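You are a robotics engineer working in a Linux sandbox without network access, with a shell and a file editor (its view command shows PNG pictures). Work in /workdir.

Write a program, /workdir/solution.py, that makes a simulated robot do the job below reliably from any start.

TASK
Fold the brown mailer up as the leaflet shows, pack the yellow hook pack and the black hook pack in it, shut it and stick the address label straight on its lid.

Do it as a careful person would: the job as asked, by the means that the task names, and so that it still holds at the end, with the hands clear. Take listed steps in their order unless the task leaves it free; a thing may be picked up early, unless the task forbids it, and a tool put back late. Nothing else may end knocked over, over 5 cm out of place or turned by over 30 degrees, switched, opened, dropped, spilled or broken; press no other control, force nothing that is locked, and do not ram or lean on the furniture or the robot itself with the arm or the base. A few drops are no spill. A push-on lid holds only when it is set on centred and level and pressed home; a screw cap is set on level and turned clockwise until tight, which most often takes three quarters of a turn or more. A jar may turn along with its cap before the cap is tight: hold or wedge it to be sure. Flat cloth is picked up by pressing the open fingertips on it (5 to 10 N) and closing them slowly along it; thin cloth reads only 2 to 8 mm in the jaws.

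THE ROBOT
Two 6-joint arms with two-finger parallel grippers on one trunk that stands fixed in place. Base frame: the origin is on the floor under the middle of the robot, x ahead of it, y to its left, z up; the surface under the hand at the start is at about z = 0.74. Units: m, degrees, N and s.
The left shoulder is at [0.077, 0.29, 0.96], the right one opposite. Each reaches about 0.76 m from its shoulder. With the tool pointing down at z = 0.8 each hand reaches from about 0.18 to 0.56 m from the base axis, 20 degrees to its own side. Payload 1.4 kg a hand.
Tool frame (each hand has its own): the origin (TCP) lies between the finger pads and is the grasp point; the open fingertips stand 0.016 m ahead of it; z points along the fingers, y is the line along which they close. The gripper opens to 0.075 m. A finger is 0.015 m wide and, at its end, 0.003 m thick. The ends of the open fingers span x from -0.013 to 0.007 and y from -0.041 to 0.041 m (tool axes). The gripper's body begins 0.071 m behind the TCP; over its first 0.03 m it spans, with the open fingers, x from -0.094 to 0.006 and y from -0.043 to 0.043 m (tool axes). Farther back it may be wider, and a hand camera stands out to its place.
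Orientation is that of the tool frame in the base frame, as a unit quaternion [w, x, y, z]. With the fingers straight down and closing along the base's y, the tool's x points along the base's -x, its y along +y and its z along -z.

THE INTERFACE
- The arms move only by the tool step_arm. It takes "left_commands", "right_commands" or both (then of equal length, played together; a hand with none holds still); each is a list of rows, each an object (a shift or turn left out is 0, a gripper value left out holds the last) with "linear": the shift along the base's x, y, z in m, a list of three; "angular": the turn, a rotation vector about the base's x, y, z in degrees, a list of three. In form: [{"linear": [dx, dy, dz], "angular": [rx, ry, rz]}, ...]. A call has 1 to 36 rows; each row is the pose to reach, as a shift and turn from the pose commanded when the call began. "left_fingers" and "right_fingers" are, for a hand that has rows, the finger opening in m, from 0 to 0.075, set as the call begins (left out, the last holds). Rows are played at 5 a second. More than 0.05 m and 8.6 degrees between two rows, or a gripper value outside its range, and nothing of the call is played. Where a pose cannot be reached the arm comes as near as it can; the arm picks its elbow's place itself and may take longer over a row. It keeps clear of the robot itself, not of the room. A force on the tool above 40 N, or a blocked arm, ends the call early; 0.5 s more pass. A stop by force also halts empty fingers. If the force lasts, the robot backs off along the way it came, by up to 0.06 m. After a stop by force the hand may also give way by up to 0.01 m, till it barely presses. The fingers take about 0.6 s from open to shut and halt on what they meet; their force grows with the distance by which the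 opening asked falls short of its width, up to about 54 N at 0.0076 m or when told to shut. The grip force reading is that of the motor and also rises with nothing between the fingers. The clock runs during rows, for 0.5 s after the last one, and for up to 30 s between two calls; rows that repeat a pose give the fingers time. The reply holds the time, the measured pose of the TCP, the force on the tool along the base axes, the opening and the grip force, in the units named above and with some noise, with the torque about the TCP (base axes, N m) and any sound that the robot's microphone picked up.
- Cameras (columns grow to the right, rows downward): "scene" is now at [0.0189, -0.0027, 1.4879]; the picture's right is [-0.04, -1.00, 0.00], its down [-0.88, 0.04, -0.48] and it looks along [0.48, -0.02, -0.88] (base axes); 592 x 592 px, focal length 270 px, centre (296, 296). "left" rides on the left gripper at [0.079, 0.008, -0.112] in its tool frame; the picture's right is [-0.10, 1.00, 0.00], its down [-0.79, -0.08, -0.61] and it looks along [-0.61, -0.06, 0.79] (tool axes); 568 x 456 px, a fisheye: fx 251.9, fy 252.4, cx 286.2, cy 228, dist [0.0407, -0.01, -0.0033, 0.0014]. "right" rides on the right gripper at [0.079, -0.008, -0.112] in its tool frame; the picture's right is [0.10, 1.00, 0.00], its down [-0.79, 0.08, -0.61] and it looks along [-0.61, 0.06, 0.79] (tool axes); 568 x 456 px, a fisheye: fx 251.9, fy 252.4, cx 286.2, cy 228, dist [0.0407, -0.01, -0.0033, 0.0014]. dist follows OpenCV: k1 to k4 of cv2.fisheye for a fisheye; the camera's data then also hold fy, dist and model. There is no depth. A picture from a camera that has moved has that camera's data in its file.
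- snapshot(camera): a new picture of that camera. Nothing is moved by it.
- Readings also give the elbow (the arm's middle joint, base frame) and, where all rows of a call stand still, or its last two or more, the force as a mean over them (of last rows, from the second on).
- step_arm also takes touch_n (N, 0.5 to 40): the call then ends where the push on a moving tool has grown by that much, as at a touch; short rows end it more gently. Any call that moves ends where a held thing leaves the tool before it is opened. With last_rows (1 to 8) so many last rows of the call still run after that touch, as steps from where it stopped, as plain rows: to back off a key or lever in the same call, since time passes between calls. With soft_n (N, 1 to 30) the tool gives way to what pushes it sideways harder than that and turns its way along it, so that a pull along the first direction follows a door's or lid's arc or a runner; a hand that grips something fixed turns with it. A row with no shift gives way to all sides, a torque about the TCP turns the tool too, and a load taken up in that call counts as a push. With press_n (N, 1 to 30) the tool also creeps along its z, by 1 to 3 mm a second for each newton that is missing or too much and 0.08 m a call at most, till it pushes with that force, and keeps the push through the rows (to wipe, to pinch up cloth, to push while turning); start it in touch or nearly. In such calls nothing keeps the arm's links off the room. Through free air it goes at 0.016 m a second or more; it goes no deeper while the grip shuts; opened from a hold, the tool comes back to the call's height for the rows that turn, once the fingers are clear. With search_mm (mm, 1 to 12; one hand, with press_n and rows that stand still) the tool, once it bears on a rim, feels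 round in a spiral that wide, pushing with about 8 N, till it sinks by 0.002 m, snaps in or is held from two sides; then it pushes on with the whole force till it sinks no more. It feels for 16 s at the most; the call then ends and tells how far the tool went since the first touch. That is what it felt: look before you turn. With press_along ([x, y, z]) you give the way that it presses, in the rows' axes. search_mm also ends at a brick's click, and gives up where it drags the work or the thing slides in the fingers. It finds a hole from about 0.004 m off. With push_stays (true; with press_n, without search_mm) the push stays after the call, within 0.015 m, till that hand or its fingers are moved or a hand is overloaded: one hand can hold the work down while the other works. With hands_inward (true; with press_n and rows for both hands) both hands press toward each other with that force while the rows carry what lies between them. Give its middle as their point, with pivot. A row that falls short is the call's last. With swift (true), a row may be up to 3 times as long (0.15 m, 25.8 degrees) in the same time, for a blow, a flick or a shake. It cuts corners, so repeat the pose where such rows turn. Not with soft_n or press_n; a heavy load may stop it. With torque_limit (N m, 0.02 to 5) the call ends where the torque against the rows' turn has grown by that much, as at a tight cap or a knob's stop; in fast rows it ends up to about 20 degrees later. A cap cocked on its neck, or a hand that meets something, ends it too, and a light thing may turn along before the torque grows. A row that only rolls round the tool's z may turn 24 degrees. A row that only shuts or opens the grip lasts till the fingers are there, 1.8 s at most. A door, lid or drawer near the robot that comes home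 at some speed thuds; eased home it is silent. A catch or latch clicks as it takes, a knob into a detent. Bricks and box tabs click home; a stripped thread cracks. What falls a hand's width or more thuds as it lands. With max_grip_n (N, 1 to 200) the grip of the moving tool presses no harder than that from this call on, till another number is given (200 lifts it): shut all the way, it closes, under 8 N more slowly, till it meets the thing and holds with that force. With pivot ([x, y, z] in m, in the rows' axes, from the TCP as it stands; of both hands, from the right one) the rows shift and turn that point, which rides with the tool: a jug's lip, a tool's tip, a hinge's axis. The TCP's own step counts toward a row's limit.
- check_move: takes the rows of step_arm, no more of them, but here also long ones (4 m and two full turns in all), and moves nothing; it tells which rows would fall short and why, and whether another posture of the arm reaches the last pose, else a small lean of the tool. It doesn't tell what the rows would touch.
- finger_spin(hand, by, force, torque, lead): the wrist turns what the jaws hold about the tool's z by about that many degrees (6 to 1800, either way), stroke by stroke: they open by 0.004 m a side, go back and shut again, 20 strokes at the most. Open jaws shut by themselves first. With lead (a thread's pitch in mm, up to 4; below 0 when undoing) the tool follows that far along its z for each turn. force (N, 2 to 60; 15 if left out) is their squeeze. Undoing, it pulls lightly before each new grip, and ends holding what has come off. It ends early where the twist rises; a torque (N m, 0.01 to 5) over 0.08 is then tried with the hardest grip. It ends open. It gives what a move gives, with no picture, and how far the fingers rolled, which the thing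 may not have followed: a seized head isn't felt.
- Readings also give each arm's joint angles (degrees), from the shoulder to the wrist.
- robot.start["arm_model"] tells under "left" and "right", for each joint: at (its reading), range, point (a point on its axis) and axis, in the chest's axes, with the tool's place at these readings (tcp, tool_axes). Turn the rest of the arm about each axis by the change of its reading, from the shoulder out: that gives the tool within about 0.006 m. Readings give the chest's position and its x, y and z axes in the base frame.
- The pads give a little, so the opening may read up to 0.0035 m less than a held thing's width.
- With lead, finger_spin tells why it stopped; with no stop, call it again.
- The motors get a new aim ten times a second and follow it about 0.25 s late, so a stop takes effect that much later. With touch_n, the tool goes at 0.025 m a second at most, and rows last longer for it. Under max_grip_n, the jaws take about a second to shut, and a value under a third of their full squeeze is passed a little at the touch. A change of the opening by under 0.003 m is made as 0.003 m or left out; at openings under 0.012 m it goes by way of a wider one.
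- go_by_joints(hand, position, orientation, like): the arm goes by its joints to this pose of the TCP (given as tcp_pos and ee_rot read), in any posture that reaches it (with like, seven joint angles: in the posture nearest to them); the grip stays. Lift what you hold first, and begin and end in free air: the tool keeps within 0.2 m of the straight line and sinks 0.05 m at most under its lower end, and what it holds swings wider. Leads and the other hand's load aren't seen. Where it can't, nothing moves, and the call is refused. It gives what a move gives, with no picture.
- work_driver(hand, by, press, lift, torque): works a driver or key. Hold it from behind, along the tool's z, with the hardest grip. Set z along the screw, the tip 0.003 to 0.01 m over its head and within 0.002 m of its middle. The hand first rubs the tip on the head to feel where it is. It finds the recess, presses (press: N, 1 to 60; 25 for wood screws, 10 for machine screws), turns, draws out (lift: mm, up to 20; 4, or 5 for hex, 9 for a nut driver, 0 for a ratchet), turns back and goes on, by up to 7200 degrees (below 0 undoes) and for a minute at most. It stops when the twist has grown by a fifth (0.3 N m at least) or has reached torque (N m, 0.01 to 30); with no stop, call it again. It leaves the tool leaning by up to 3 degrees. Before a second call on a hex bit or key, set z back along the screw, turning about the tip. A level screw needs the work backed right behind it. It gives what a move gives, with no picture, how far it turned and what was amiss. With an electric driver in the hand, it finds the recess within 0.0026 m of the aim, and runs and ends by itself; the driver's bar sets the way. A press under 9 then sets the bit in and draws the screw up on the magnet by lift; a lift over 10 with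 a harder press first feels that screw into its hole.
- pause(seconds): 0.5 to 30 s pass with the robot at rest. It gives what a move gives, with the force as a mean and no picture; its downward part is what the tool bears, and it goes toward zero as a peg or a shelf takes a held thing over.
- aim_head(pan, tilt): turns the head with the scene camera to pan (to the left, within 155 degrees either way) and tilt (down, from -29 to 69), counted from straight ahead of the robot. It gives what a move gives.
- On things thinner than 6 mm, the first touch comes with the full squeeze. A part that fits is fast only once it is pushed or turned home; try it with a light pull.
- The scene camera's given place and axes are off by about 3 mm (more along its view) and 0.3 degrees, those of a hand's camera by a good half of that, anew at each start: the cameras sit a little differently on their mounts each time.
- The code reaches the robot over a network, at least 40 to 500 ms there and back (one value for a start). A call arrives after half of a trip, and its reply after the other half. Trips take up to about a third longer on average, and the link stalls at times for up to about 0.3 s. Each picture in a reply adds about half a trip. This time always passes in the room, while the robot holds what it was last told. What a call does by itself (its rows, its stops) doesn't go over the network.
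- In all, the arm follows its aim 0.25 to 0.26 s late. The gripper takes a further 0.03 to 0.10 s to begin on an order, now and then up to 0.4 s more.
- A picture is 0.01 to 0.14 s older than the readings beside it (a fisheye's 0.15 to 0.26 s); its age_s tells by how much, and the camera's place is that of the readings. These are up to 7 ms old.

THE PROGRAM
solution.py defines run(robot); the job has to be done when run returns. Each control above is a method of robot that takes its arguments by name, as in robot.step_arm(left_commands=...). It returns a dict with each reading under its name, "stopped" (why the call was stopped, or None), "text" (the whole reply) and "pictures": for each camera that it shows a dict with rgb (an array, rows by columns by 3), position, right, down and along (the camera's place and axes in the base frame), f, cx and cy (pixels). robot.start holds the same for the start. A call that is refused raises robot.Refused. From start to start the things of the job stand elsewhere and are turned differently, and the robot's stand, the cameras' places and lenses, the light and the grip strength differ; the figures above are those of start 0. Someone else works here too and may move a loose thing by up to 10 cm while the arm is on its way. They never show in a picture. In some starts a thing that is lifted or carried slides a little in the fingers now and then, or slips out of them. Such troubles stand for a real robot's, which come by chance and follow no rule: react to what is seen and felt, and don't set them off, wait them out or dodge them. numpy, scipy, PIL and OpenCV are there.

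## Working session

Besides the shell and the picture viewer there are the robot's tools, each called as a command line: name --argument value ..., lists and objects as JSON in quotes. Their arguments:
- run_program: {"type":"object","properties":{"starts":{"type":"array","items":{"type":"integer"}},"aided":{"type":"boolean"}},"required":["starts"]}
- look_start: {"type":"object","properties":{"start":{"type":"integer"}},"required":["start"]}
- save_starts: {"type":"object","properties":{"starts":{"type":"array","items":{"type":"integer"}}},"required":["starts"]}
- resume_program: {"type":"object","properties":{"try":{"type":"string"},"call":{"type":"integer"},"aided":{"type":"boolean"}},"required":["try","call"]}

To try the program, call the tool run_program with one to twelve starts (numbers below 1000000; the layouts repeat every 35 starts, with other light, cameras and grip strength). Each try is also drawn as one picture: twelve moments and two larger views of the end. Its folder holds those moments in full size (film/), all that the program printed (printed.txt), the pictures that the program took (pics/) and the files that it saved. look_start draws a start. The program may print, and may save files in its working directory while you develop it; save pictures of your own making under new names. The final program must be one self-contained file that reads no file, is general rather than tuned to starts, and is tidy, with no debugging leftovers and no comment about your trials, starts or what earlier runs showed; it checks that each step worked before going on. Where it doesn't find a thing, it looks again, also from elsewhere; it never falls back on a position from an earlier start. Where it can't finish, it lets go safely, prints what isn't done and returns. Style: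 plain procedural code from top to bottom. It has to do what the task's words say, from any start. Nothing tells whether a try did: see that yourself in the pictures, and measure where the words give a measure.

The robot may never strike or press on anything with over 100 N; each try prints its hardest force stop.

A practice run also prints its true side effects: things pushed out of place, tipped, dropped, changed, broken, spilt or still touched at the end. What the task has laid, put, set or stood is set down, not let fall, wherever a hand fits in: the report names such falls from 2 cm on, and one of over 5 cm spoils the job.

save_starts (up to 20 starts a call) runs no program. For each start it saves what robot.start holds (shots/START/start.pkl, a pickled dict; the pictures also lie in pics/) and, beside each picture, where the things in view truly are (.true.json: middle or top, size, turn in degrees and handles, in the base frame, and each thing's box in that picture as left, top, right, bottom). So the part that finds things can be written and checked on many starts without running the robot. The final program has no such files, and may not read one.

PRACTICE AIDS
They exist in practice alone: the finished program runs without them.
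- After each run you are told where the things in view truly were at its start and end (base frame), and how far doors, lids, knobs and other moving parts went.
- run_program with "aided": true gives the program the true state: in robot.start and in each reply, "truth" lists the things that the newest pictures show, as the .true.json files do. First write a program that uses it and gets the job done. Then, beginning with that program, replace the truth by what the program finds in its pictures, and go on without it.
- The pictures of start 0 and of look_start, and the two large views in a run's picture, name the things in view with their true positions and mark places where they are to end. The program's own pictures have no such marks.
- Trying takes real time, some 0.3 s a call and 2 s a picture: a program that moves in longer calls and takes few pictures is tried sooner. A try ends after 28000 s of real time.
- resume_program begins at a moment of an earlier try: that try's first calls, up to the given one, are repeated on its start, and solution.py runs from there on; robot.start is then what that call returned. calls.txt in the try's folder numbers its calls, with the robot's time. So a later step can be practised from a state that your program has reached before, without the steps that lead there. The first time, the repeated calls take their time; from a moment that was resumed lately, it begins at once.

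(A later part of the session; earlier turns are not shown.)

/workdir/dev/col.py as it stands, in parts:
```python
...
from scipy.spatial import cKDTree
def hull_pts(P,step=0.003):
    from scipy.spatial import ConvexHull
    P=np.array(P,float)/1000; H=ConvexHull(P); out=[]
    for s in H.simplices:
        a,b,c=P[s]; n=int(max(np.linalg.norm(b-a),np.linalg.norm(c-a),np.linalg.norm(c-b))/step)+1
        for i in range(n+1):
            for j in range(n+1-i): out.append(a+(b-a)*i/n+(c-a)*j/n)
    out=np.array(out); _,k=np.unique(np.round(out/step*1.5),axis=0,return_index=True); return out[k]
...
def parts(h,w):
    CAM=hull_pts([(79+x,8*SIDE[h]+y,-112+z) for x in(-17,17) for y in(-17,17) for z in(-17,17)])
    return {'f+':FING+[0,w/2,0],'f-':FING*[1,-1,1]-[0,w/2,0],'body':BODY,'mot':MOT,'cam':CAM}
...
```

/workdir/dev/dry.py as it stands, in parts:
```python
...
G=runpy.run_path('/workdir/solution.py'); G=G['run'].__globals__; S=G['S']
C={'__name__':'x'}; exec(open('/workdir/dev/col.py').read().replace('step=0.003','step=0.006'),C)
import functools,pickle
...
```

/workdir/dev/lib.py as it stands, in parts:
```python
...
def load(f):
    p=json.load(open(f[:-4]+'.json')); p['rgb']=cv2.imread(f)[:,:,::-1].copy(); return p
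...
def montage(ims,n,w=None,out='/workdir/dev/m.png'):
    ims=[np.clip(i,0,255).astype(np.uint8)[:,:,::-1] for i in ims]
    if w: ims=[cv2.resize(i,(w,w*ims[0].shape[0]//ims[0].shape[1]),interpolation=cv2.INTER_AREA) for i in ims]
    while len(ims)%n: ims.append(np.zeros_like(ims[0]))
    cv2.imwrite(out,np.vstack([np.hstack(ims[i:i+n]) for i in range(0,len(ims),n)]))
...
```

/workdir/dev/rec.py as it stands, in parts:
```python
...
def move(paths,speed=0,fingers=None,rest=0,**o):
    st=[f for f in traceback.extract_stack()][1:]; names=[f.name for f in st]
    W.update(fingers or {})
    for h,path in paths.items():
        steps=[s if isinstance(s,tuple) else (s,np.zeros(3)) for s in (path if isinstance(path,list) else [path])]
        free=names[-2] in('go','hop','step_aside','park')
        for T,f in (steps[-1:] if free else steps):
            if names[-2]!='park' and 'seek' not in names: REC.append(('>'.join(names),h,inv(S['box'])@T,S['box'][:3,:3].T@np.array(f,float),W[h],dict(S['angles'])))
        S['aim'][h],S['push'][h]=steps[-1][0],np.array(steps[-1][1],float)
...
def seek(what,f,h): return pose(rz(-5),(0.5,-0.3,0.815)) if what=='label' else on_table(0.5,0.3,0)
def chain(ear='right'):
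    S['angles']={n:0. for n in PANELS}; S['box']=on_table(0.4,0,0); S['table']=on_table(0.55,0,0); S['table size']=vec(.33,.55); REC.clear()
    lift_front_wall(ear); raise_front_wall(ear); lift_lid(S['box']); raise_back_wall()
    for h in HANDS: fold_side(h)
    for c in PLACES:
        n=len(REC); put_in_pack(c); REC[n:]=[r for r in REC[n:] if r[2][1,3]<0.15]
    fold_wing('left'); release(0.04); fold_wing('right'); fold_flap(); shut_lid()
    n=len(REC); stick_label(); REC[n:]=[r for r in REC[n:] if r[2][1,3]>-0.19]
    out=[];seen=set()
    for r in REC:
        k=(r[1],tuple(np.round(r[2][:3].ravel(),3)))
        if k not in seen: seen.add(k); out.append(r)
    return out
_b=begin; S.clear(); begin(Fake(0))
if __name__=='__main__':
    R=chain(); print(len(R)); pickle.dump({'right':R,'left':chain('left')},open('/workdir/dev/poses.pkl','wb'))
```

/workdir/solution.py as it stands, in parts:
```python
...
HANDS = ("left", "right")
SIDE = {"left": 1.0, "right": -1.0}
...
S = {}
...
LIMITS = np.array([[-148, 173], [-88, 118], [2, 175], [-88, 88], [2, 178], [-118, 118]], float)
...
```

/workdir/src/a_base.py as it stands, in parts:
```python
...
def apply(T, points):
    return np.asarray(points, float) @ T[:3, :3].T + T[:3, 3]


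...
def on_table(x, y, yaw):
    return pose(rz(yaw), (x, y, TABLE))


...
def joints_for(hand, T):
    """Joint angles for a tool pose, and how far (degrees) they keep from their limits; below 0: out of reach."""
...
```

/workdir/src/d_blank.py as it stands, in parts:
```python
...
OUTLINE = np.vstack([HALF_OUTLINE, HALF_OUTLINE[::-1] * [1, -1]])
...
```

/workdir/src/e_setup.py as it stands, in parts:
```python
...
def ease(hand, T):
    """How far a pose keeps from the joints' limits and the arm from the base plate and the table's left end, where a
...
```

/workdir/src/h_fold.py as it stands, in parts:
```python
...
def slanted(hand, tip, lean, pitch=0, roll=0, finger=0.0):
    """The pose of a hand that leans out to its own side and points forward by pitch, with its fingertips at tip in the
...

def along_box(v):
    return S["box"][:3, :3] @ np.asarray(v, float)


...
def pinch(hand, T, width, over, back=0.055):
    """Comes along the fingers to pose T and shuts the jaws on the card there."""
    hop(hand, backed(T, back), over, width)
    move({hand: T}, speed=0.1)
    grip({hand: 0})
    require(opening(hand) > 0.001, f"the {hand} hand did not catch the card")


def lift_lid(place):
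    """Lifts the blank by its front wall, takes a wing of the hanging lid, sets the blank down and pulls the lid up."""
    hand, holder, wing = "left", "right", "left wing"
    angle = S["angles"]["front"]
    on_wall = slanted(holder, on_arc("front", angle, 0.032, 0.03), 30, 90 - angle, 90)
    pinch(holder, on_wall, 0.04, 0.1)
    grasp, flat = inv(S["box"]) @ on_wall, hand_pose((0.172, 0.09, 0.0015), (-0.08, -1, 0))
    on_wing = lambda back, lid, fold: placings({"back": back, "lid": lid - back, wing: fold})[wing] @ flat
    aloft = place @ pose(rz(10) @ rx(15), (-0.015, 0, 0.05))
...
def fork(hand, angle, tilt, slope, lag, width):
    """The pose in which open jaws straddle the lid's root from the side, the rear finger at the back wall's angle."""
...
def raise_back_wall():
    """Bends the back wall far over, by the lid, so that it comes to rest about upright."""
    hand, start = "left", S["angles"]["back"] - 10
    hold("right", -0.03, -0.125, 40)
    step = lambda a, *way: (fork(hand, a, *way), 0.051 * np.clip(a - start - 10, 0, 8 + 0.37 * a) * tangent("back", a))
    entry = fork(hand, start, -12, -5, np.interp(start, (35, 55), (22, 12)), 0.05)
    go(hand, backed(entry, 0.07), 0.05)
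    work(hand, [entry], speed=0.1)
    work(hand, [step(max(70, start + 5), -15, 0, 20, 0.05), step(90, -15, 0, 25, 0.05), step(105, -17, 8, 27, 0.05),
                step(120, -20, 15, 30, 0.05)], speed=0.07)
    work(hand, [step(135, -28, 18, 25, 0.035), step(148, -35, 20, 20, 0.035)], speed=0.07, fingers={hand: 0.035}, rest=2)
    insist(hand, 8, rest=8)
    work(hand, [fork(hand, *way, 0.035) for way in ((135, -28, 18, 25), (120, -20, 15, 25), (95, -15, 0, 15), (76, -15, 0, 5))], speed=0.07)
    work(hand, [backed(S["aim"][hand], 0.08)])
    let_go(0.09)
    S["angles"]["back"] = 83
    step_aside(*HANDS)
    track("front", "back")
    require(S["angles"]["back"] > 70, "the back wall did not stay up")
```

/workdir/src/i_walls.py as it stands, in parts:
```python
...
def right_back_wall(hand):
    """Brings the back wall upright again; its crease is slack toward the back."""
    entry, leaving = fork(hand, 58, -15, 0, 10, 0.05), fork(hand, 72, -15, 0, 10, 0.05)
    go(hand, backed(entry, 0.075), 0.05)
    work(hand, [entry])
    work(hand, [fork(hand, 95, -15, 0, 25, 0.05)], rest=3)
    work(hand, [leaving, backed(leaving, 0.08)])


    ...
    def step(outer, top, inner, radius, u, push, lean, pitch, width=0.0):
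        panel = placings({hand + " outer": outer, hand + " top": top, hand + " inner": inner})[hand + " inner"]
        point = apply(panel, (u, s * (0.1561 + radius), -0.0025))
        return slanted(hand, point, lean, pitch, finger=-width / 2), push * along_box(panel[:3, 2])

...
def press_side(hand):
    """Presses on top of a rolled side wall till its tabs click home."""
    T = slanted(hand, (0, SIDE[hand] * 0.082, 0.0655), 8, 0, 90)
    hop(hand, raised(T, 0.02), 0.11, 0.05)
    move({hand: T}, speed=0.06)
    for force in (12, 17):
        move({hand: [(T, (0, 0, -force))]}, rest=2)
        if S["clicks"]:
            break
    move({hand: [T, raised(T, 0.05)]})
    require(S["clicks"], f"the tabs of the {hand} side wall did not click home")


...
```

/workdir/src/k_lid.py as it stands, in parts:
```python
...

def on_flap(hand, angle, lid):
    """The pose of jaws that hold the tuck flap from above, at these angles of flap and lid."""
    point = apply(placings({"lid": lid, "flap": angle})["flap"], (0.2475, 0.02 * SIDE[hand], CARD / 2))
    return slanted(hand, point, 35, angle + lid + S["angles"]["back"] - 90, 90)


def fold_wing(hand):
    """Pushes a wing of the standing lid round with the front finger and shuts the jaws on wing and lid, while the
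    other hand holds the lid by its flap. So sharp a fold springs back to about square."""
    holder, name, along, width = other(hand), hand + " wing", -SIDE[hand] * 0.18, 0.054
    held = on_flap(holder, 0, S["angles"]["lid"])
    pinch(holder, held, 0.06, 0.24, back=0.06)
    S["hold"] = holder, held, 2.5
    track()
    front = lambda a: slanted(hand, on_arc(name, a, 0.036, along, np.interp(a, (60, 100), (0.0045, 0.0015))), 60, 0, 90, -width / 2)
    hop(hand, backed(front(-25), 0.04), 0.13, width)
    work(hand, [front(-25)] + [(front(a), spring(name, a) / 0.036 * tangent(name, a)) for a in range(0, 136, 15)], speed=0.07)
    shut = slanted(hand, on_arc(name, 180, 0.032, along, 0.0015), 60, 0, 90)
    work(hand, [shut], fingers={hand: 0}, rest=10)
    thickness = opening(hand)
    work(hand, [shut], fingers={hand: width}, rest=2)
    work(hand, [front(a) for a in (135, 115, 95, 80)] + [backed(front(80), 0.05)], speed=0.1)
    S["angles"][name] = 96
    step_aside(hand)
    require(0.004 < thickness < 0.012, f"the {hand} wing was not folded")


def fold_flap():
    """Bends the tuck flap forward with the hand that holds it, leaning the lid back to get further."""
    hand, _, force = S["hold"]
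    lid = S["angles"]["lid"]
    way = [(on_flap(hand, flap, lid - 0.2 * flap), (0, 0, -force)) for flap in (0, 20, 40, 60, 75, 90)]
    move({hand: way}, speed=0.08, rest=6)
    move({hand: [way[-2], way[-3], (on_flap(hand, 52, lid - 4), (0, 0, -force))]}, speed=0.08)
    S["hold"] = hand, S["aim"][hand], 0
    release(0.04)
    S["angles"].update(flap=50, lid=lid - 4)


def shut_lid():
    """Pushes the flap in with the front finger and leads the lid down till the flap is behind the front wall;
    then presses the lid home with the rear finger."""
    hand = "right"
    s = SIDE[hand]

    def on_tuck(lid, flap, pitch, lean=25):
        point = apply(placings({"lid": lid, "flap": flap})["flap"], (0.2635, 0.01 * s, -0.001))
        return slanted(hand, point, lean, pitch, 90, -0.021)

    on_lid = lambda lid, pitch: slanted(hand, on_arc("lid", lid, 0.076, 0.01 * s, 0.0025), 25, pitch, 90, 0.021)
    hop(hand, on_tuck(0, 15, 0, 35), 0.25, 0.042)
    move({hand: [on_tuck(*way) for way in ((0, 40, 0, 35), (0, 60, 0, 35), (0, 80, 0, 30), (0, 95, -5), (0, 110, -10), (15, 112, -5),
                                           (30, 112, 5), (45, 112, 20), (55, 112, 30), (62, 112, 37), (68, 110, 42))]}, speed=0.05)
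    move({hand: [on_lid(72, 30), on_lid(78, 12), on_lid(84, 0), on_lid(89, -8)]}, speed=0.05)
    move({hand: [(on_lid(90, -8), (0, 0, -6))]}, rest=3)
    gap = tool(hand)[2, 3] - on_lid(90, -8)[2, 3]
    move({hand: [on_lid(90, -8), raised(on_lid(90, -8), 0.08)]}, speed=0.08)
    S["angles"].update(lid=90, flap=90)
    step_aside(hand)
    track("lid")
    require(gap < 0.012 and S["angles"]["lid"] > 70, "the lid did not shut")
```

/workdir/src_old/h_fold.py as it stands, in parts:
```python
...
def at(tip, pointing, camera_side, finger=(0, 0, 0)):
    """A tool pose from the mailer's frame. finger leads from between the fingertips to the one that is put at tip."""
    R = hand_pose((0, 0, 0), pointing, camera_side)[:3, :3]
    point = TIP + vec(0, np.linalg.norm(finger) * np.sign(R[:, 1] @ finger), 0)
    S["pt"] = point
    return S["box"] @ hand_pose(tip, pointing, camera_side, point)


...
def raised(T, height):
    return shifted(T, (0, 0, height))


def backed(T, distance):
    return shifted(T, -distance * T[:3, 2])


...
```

```bash
cd /workdir; cat > dev/t_map3.py <<'E'
exec(open('/workdir/dev/lib.py').read())
R=pickle.load(open('dev/poses.pkl','rb'))['right']
def why(h,T):
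    q,m=joints_for(h,T); d=np.r_[q-LIMITS[:,0],LIMITS[:,1]-q]; i=d.argmin()
    return ('far' if d[i]>m+1e-6 else 'q%d%s'%(i%6+1,'-+'[i//6]))
G=[];prev=None
for i,r in enumerate(R):
    n=r[0].split('>'); k=n[2]
    if k=='fold_side': k+='R' if r[5]['left outer']>80 and not (r[1]=='left' and 'press_side' in n) and r[5]['left inner'] and i>140 else 'L'
    if k=='fold_wing': k+='R' if r[5]['left wing']>80 else 'L'
    if 'step_aside' in n or n[2]=='release': continue
    if k!=prev: G.append((k,[]))
    G[-1][1].append(i); prev=k
P=[(0.33,0.0),(0.38,-0.05),(0.38,0),(0.36,0.08),(0.425,0.02),(0.37,0.13),(0.39,0.175)]
print(' '*16,*['%-24s'%(p,) for p in P])
for k,I in G:
    row=''
    for p in P:
        res={a:min((joints_for(R[i][1],on_table(*p,a)@R[i][2])[1],i) for i in I) for a in range(-30,50,5)}
        a=max(res,key=lambda a:res[a][0]); ok=[b for b in res if res[b][0]>2]; i=res[a][1]
        row+='%-25s'%('%.0f@%d %s%d%s %s'%(res[a][0],a,R[i][1][0],i,why(R[i][1],on_table(*p,a)@R[i][2]),(min(ok),max(ok)) if ok else ''))
    print('%-16s'%k,row)
E
python3 dev/t_map3.py
```

```text
                 (0.33, 0.0)              (0.38, -0.05)            (0.38, 0)                (0.36, 0.08)             (0.425, 0.02)            (0.37, 0.13)             (0.39, 0.175)           
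hold             51@-10 l0q5- (-30, 45)   58@5 l0q5- (-30, 45)     54@5 l1q3+ (-30, 45)     49@-5 l0q5- (-30, 45)    57@15 l1q3+ (-30, 45)    49@-15 l0q5- (-30, 45)   48@10 l0q5- (-30, 45)    
flick            54@20 r11q4+ (-30, 45)   54@10 r11q4+ (-30, 45)   55@5 r11q4+ (-30, 45)    58@-10 r11q4+ (-30, 45)  57@-20 r11q4+ (-30, 45)  53@-10 r10q4+ (-30, 45)  46@-15 r10q4+ (-30, 40)  
work             31@5 r18q3+ (-30, 20)    30@-5 r22q4+ (-30, 10)   31@-5 r18q3+ (-30, 15)   34@0 r22q5- (-30, 15)    34@-10 r22q5- (-30, 5)   35@-15 r22q5- (-30, 15)  36@-15 r22q5- (-30, 10)  
let_go           51@-5 l25q3+ (-30, 45)   58@5 l25q5- (-30, 45)    55@5 l25q5- (-30, 45)    50@0 l25q5- (-30, 45)    57@15 l25q3+ (-30, 45)   48@0 l25q5- (-30, 45)    48@10 l25q5- (-30, 45)   
hold             53@5 l30q5- (-30, 45)    60@20 l30q3+ (-25, 45)   56@15 l30q5- (-30, 45)   52@15 l31q3+ (-30, 45)   59@25 l30q5- (-20, 45)   50@20 l31q3+ (-30, 45)   50@25 l30q5- (-30, 45)   
hop              56@-30 r32q3+ (-30, 45)  46@-30 r32q3+ (-30, 40)  59@-30 r32q3+ (-30, 45)  68@-20 r32q5+ (-30, 45)  68@-30 r32q5+ (-30, 45)  72@-10 r32q5+ (-30, 45)  73@5 r32q3+ (-30, 45)    
work             52@-30 r38q3+ (-30, 45)  44@-30 r35q3+ (-30, 40)  56@-30 r35q3+ (-30, 45)  66@-20 r35q3+ (-30, 45)  66@-30 r35q3+ (-30, 45)  71@-10 r33q3+ (-30, 45)  69@5 r38far (-30, 45)    
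bend             43@-30 r41q3+ (-30, 45)  40@-30 r41q3+ (-30, 45)  50@-30 r41q3+ (-30, 45)  66@-30 r41q3+ (-30, 45)  62@-30 r41q3+ (-30, 45)  73@-10 r41q3+ (-30, 45)  62@5 r41far (-30, 45)    
work             44@-30 r42q3+ (-30, 45)  37@-30 r43q3+ (-30, 40)  49@-30 r42q3+ (-30, 45)  65@-30 r43q5+ (-30, 45)  59@-30 r43q3+ (-30, 45)  70@-20 r43q5+ (-30, 45)  73@0 r42far (-30, 45)    
let_go           55@10 l45q3+ (-30, 45)   62@20 l45q5- (-25, 45)   58@20 l45q3+ (-30, 45)   52@15 l45q5- (-30, 45)   59@30 l45q3+ (-20, 45)   51@20 l45q5- (-30, 45)   51@30 l45q5- (-25, 45)   
pinch            43@-30 r46q3+ (-30, 45)  33@-30 r46q3+ (-30, 35)  45@-30 r46q3+ (-30, 40)  55@-25 r46q5+ (-30, 45)  53@-30 r46q3+ (-30, 40)  61@-15 r46q3+ (-30, 45)  66@-10 r46q5+ (-30, 45)  
hop              26@25 l48q5- (-10, 40)   32@25 l48q5- (-5, 45)    29@30 l48q5- (-5, 45)    24@40 l48q5- (0, 45)     31@35 l48q5- (5, 45)     24@15 l48q5- (10, 45)    24@25 l48q5- (15, 45)    
move             12@30 r50q3+ (-15, 35)   12@20 r50q3+ (10, 25)    18@25 r50q3+ (-5, 35)    28@35 r50q6- (-5, 45)    27@25 r50q6- (5, 35)     26@40 l51q5- (0, 45)     24@40 l51q5- (10, 45)    
hold             66@-30 r56q4+ (-30, 45)  63@-30 r57q3+ (-30, 45)  70@-20 r57q3+ (-30, 45)  73@10 r56q4+ (-30, 45)   73@0 r56q4+ (-30, 45)    62@20 r56far (-30, 45)   46@35 r56far (-15, 45)   
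work             9@0 l64q5- (-10, 5)      13@0 l64q5- (-10, 10)    11@5 l64q5- (-10, 15)    9@15 l64q5- (0, 15)      12@10 l64q5- (-5, 20)    9@20 l64q5- (10, 25)     9@30 l64q5- (20, 35)     
let_go           63@-10 r65q3+ (-30, 45)  63@-20 r65q4+ (-30, 45)  65@0 r65q4+ (-30, 45)    62@20 r65q4+ (-30, 45)   62@10 r65q6- (-30, 45)   57@25 r65q4+ (-30, 45)   41@40 r65far (-5, 45)    
hold             48@5 r66q5- (-30, 45)    48@-5 r66q5- (-30, 35)   49@0 r66q5- (-30, 35)    52@0 r66q5- (-30, 40)    52@-10 r66q5- (-30, 30)  54@0 r66q5- (-30, 35)    59@-10 r66q3+ (-30, 25)  
go               19@35 l68q3+ (0, 40)     25@30 l68q5- (0, 40)     21@35 l68q5- (5, 45)     14@45 l68q5- (10, 45)    24@40 l68q5- (10, 45)    12@25 l68q5- (20, 45)    12@35 l68q5- (30, 45)    
work             10@5 l75q3+ (-5, 25)     22@20 l77q4- (-5, 40)    18@25 l75q3+ (-5, 35)    6@10 l75q3+ (5, 35)      21@30 l77q4- (5, 45)     3@15 l79q6- (15, 15)     3@25 l75q3+ (25, 25)     
let_go           48@5 r80q5- (-30, 40)    48@-5 r80q5- (-30, 30)   50@-5 r80q5- (-30, 35)   52@0 r80q5- (-30, 35)    52@-10 r80q5- (-30, 25)  56@-5 r80q3+ (-30, 30)   61@-10 r80q3+ (-30, 25)  
hold_front_wall  34@-30 r81q3+ (-30, 40)  23@-30 r81q3+ (-30, 30)  35@-30 r81q3+ (-30, 35)  52@-30 r81q5+ (-30, 45)  43@-30 r81q3+ (-30, 35)  56@-20 r81q3+ (-30, 45)  64@-15 r81q5+ (-30, 45)  
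fold_back_ear    29@-15 l89q5- (-25, 20)  34@0 l93q3+ (-15, 30)    32@-5 l89q5- (-15, 30)   26@-10 l99q6- (-15, 25)  33@5 l85q5- (-10, 40)    21@0 l98q3+ (-10, 25)    23@5 l99q6- (-5, 35)     
fold_front_ear   22@-15 l102q6- (-25, 45) 33@-15 l102q6- (-30, 45) 29@-10 l102q6- (-20, 45) 17@0 l100q3+ (-5, 10)    31@-5 l102q6- (-20, 45)  12@10 l100q3+ (5, 15)    14@15 l101q6- (10, 20)   
right_back_wall  12@20 l116q5- (0, 30)    18@25 l118q4- (0, 40)    15@25 l116q5- (5, 40)    12@20 l117q5- (15, 35)   17@35 l118q4- (10, 45)   12@30 l117q5- (20, 40)   12@40 l117q5- (30, 45)   
roll_side        22@-10 r122q3+ (-30, 5)  27@-5 l127q5- (-30, 10)  24@-5 l127q5- (-30, 10)  18@-15 l137q3+ (-20, 10) 26@5 l124q3+ (-20, 20)   14@-10 l127q4+ (-15, 20) 13@20 l137q3+ (-5, 25)   
press_side       42@40 l143q4+ (-30, 45)  36@40 l143q4+ (-30, 45)  39@45 l143q4+ (-30, 45)  44@45 l143q4+ (-30, 45)  37@45 l143q4+ (-30, 45)  44@45 l143q4+ (-30, 45)  43@45 l143q4+ (-30, 45)  
hold_front_wall  42@-15 l145q3+ (-30, 45) 57@-10 l144q3+ (-30, 45) 50@-10 l144q6- (-30, 45) 36@-5 l145q3+ (-30, 45)  54@0 l144q3+ (-30, 45)   33@0 l145q3+ (-20, 45)   32@5 l144q6- (-15, 45)   
fold_back_ear    29@15 r159q3+ (-20, 25)  29@5 r150q5- (-30, 15)   32@5 r150q5- (-30, 15)   35@5 r146q5- (-30, 20)   35@-5 r146q5- (-30, 10)  39@0 r146q5- (-30, 15)   45@-5 r146q5- (-30, 15)  
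fold_front_ear   23@10 r161q3+ (-5, 25)   23@0 r161q3+ (-15, 15)   29@10 r161q6- (-30, 20)  38@15 r161q3+ (-30, 35)  39@5 r161q3+ (-30, 25)   42@15 r168q5- (-30, 35)  46@10 r170q5- (-30, 25)  
roll_side        22@10 l176q3+ (-5, 35)   23@15 r183q5- (-15, 25)  24@5 r181q5- (-10, 30)   24@5 r177q3+ (-10, 35)   27@0 r181q5- (-20, 25)   28@5 l176q3+ (-20, 35)   31@10 l176q3+ (-10, 30)  
press_side       42@-30 r197q4+ (-30, 45) 41@-30 r197q4+ (-30, 45) 39@-30 r197q4+ (-30, 45) 34@-30 r197q4+ (-30, 45) 33@-30 r197q4+ (-30, 45) 27@-30 r197q4+ (-30, 30) 5@-30 r197far (-30, -25) 
hop              58@0 l198q3+ (-30, 45)   69@-15 l198q5+ (-30, 45) 62@-5 l198q3+ (-30, 45)  54@20 l198q5+ (-30, 45)  66@-5 l198q3+ (-30, 45)  51@30 l198q6+ (-30, 45)  49@35 l198q3+ (-30, 45)  
move             55@5 l199q3+ (-30, 45)   66@-10 l199q5+ (-30, 45) 60@0 l199q3+ (-30, 45)   49@20 l199q3+ (-30, 45)  63@0 l199q3+ (-30, 45)   46@30 l199q3+ (-30, 45)  47@40 l199q3+ (-30, 45)  
hop              54@-10 l201q3+ (-30, 45) 66@-30 l201q3+ (-30, 40) 59@-15 l201q3+ (-30, 45) 50@10 l201q5+ (-30, 45)  63@-15 l201q3+ (-30, 45) 48@20 l201q3+ (-30, 45)  49@30 l201q5+ (-30, 45)  
move             52@-5 l202q3+ (-30, 45)  63@-25 l202q3+ (-30, 40) 56@-10 l202q3+ (-30, 45) 48@15 l202q3+ (-30, 45)  60@-10 l202q3+ (-30, 45) 47@30 l202q5+ (-30, 45)  47@40 l202q5+ (-30, 45)  
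pinch            44@-30 r204q4+ (-30, 20) 39@-30 r204q4+ (-30, 10) 42@-30 r204q4+ (-30, 10) 44@-30 r204q4+ (-30, 10) 38@-30 r204q4+ (-30, 0)  41@-30 r204q4+ (-30, 0)  27@-30 r205far (-30, -20)
hop              34@20 l206q5- (-15, 45)  40@25 l206q3+ (-15, 45)  37@25 l206q5- (-10, 45)  31@35 l206q3+ (-5, 45)   38@35 l206q3+ (-5, 45)   30@40 l206q5- (5, 45)    29@45 l206q5- (10, 45)   
work             32@15 l221q3+ (-20, 45)  39@15 l207q5- (-15, 45)  37@20 l207q5- (-15, 45)  30@25 l214q3+ (-5, 45)   38@25 l207q5- (-5, 45)   29@30 l222q5- (5, 45)    29@35 l222q5- (10, 45)   
pinch            47@45 l223q4+ (-20, 45)  47@45 l223q4+ (-5, 45)   47@45 l223q4+ (-10, 45)  44@45 l223q4+ (-10, 45)  45@45 l223q4+ (0, 45)    40@45 l223q4+ (-5, 45)   37@45 l223q4+ (0, 45)    
hop              34@-20 r225q5- (-30, 15) 34@-30 r225q5- (-30, 5)  37@-25 r225q5- (-30, 10) 43@-20 r225q5- (-30, 15) 43@-30 r225q5- (-30, 5)  48@-20 r225q3+ (-30, 15) 53@-20 r225q5- (-30, 10) 
work             32@-15 r240q3+ (-30, 20) 33@-25 r232q3+ (-30, 10) 37@-20 r226q5- (-30, 15) 41@-15 r241q3+ (-30, 20) 41@-25 r241q3+ (-30, 10) 46@-15 r241q3+ (-30, 15) 51@-20 r241q3+ (-30, 10) 
move             33@30 l246q3+ (-30, 45)  44@25 l246q4- (-30, 45)  39@30 l246q3+ (-30, 45)  28@45 l246q3+ (-30, 45)  43@35 l246q4- (-30, 45)  21@-20 l246q3+ (-30, 45) 20@-10 l246q3+ (-25, 45) 
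hop              51@-30 r249q4+ (-30, 30) 47@-30 r249q4+ (-30, 15) 48@-30 r249q4+ (-30, 15) 48@-30 r249q4+ (-30, 5)  42@-30 r249q4+ (-30, -5) 39@-30 r249far (-30, -10)11@-30 r249far (-30, -30)
move             44@-30 r254q4+ (-30, 25) 38@-30 r254q4+ (-30, 15) 38@-30 r254q4+ (-30, 10) 37@-30 r253q4+ (-30, 0)  30@-30 r254q4+ (-30, -15)25@-30 r254far (-30, -20)-25@-30 r253far          
hop              33@10 r267q5+ (-30, 45)  34@0 r267q5+ (-30, 45)   38@10 r267q3+ (-30, 45)  43@20 r267q5+ (-20, 45)  44@10 r267q5+ (-30, 45)  48@25 r267q5+ (-15, 45)  48@25 r267q5+ (-5, 45)   
move             33@10 r270q5+ (-30, 45)  33@0 r270q5+ (-30, 45)   37@10 r270q3+ (-30, 45)  43@20 r270q5+ (-20, 45)  43@10 r270q5+ (-30, 45)  47@25 r270q5+ (-15, 45)  48@25 r270q5+ (-5, 45)   
hop              61@45 l273q4+ (-30, 45)  52@45 l273q4+ (-30, 45)  57@45 l273q4+ (-30, 45)  63@45 l273q4+ (-30, 45)  53@45 l273q4+ (-30, 45)  62@40 l273q4+ (-30, 45)  62@45 l273q4+ (-30, 45)  
<lambda          63@45 l274q4+ (-30, 45)  53@45 l274q4+ (-30, 45)  58@45 l274q4+ (-30, 45)  63@40 l277q3+ (-30, 45)  54@45 l274q4+ (-30, 45)  61@30 l277q3+ (-30, 45)  60@35 l274q4+ (-30, 45)  
move             33@-20 r278q5+ (-30, 45) 33@-30 r278q5+ (-30, 45) 33@-15 r279q5+ (-30, 45) 35@0 r279q5+ (-25, 45)   35@-10 r279q5+ (-30, 45) 39@10 r279q5+ (-15, 45)  47@20 r279q5+ (-5, 45)   
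<lambda          63@40 l287q4+ (-30, 45)  53@40 l281q4+ (-30, 45)  58@45 l287q4+ (-30, 45)  61@45 l288q3+ (-30, 45)  55@45 l281q4+ (-30, 45)  55@45 l288q3+ (-30, 45)  53@45 l288q3+ (-30, 45)  
```

```bash
cd /workdir; python3 - <<'E'
s=open('src/h_fold.py').read()
s=s.replace('entry = fork(hand, start, -12, -5, np.interp(start, (35, 55), (22, 12)), 0.05)','entry = fork(hand, start, -8, 8, np.interp(start, (35, 55), (22, 14)), 0.05)')
s=s.replace("step(max(70, start + 5), -15, 0, 20, 0.05), step(90, -15, 0, 25, 0.05)","step(max(70, start + 5), -12, 4, 20, 0.05), step(90, -15, 2, 25, 0.05)")
s=s.replace("(95, -15, 0, 15), (76, -15, 0, 5))","(95, -15, 5, 20), (76, -10, 8, 16))")
s=s.replace('''def along_box(v):''','''def easiest(hand, poses_for, choices):
    """The first of the choices whose poses the arm reaches with ease; else the one that comes nearest to that."""
    return max(choices, key=lambda choice: min(8, *(ease(hand, T) for T in poses_for(choice))))


def along_box(v):''')
open('src/h_fold.py','w').write(s)
s=open('src/i_walls.py').read()
s=s.replace("fork(hand, 58, -15, 0, 10, 0.05), fork(hand, 72, -15, 0, 10, 0.05)","fork(hand, 58, -8, 8, 16, 0.05), fork(hand, 72, -8, 8, 16, 0.05)")
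s=s.replace("fork(hand, 95, -15, 0, 25, 0.05)","fork(hand, 95, -15, 3, 25, 0.05)")
s=s.replace('''    T = slanted(hand, (0, SIDE[hand] * 0.082, 0.0655), 8, 0, 90)
''','''    on_top = lambda lean: slanted(hand, (0, SIDE[hand] * 0.082, 0.0655), lean, 0, 90)
    T = on_top(easiest(hand, lambda lean: [raised(on_top(lean), 0.045)], (8, 15, 22, 30)))
''')
open('src/i_walls.py','w').write(s)
s=open('src/k_lid.py').read()
s=s.replace('def on_flap(hand, angle, lid):','def on_flap(hand, angle, lid, lean):').replace('slanted(hand, point, 35, angle','slanted(hand, point, lean, angle')
s=s.replace('''    held = on_flap(holder, 0, S["angles"]["lid"])
    pinch(holder, held, 0.06, 0.24, back=0.06)
''','''    lid = S["angles"]["lid"]
    S["lean"] = easiest(holder, lambda lean: [backed(on_flap(holder, 0, lid, lean), 0.05)], (35, 42, 49, 56, 63))
    held = on_flap(holder, 0, lid, S["lean"])
    pinch(holder, held, 0.06, 0.22, back=0.05)
''')
s=s.replace('on_flap(hand, flap, lid - 0.2 * flap)','on_flap(hand, flap, lid - 0.2 * flap, S["lean"])').replace('on_flap(hand, 52, lid - 4)','on_flap(hand, 52, lid - 4, S["lean"])')
s=s.replace('''    hand = "right"
    s = SIDE[hand]
''','''    hand = max(HANDS, key=lambda h: ease(h, slanted(h, (0.02, 0, 0.17), 25, -10, 90)))
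    s = SIDE[hand]
''')
open('src/k_lid.py','w').write(s)
s=open('dev/rec.py').read()
s=s.replace("def chain(ear='right'):","def chain(ear='right',early=on_table(0.39,0,4),place=on_table(0.38,0,4),table=None):").replace("S['box']=on_table(0.4,0,0); S['table']=on_table(0.55,0,0)","S['box']=early; S['table']=on_table(0.55,0,0) if table is None else table").replace("lift_lid(S['box'])","lift_lid(place)")
s=s.replace("dict(S['angles'])))","dict(S['angles']),T))")
s=s.replace("st=[f for f in traceback.extract_stack()][1:]; names=[f.name for f in st]","names=[f.name for f in traceback.extract_stack()]; names=names[names.index('chain')+1:]; names=['']*(len(names)<2)+names")
open('dev/rec.py','w').write(s)
E
python3 dev/rec.py; cat > dev/t_low.py <<'E'
exec(open('/workdir/dev/col.py').read().split("if __name__")[0].replace('step=0.003','step=0.006'))
PP=pickle.load(open('dev/poses.pkl','rb')); ims=[]
import functools
PT=functools.lru_cache(None)(lambda h,w:np.vstack(list(parts(h,w).values())))
for sel in (lambda n:'front_wall' in n.split('>')[0],lambda n:n.split('>')[0] in('lift_lid','raise_back_wall','fold_side'),lambda n:n.split('>')[0] not in('lift_lid','raise_back_wall','fold_side','lift_front_wall','raise_front_wall')):
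    H=np.full((130,180),1.0)
    for r in PP['right']:
        if not sel(r[0]): continue
        P=apply(r[2],PT(r[1],round(r[4],2))); i=np.round((0.35-P[:,0])/0.005).astype(int); j=np.round((0.45-P[:,1])/0.005).astype(int)
        ok=(i>=0)&(i<130)&(j>=0)&(j<180); np.minimum.at(H,(i[ok],j[ok]),P[ok,2])
        if P[:,2].min()<-0.001: print(r[0],r[1],'%.0f'%(P[:,2].min()*1000),end='; ')
    im=np.full((130,180,3),255); im[H<0.085]=(120,160,255); im[H<0.028]=(255,80,80); im=cv2.resize(im.astype(np.uint8),None,fx=3,fy=3,interpolation=0)
    cv2.polylines(im,[np.round(np.c_[(0.45-OUTLINE[:,1]),(0.35-OUTLINE[:,0])]/0.005*3).astype(np.int32)],True,(0,0,0))
    for t in range(-4,5): cv2.line(im,(270+60*t,0),(270+60*t,390),(200,200,200)); cv2.line(im,(0,210+60*t),(540,210+60*t),(200,200,200))
    ims.append(im)
montage(ims,3)
E
python3 dev/t_low.py
```

```text
291
```

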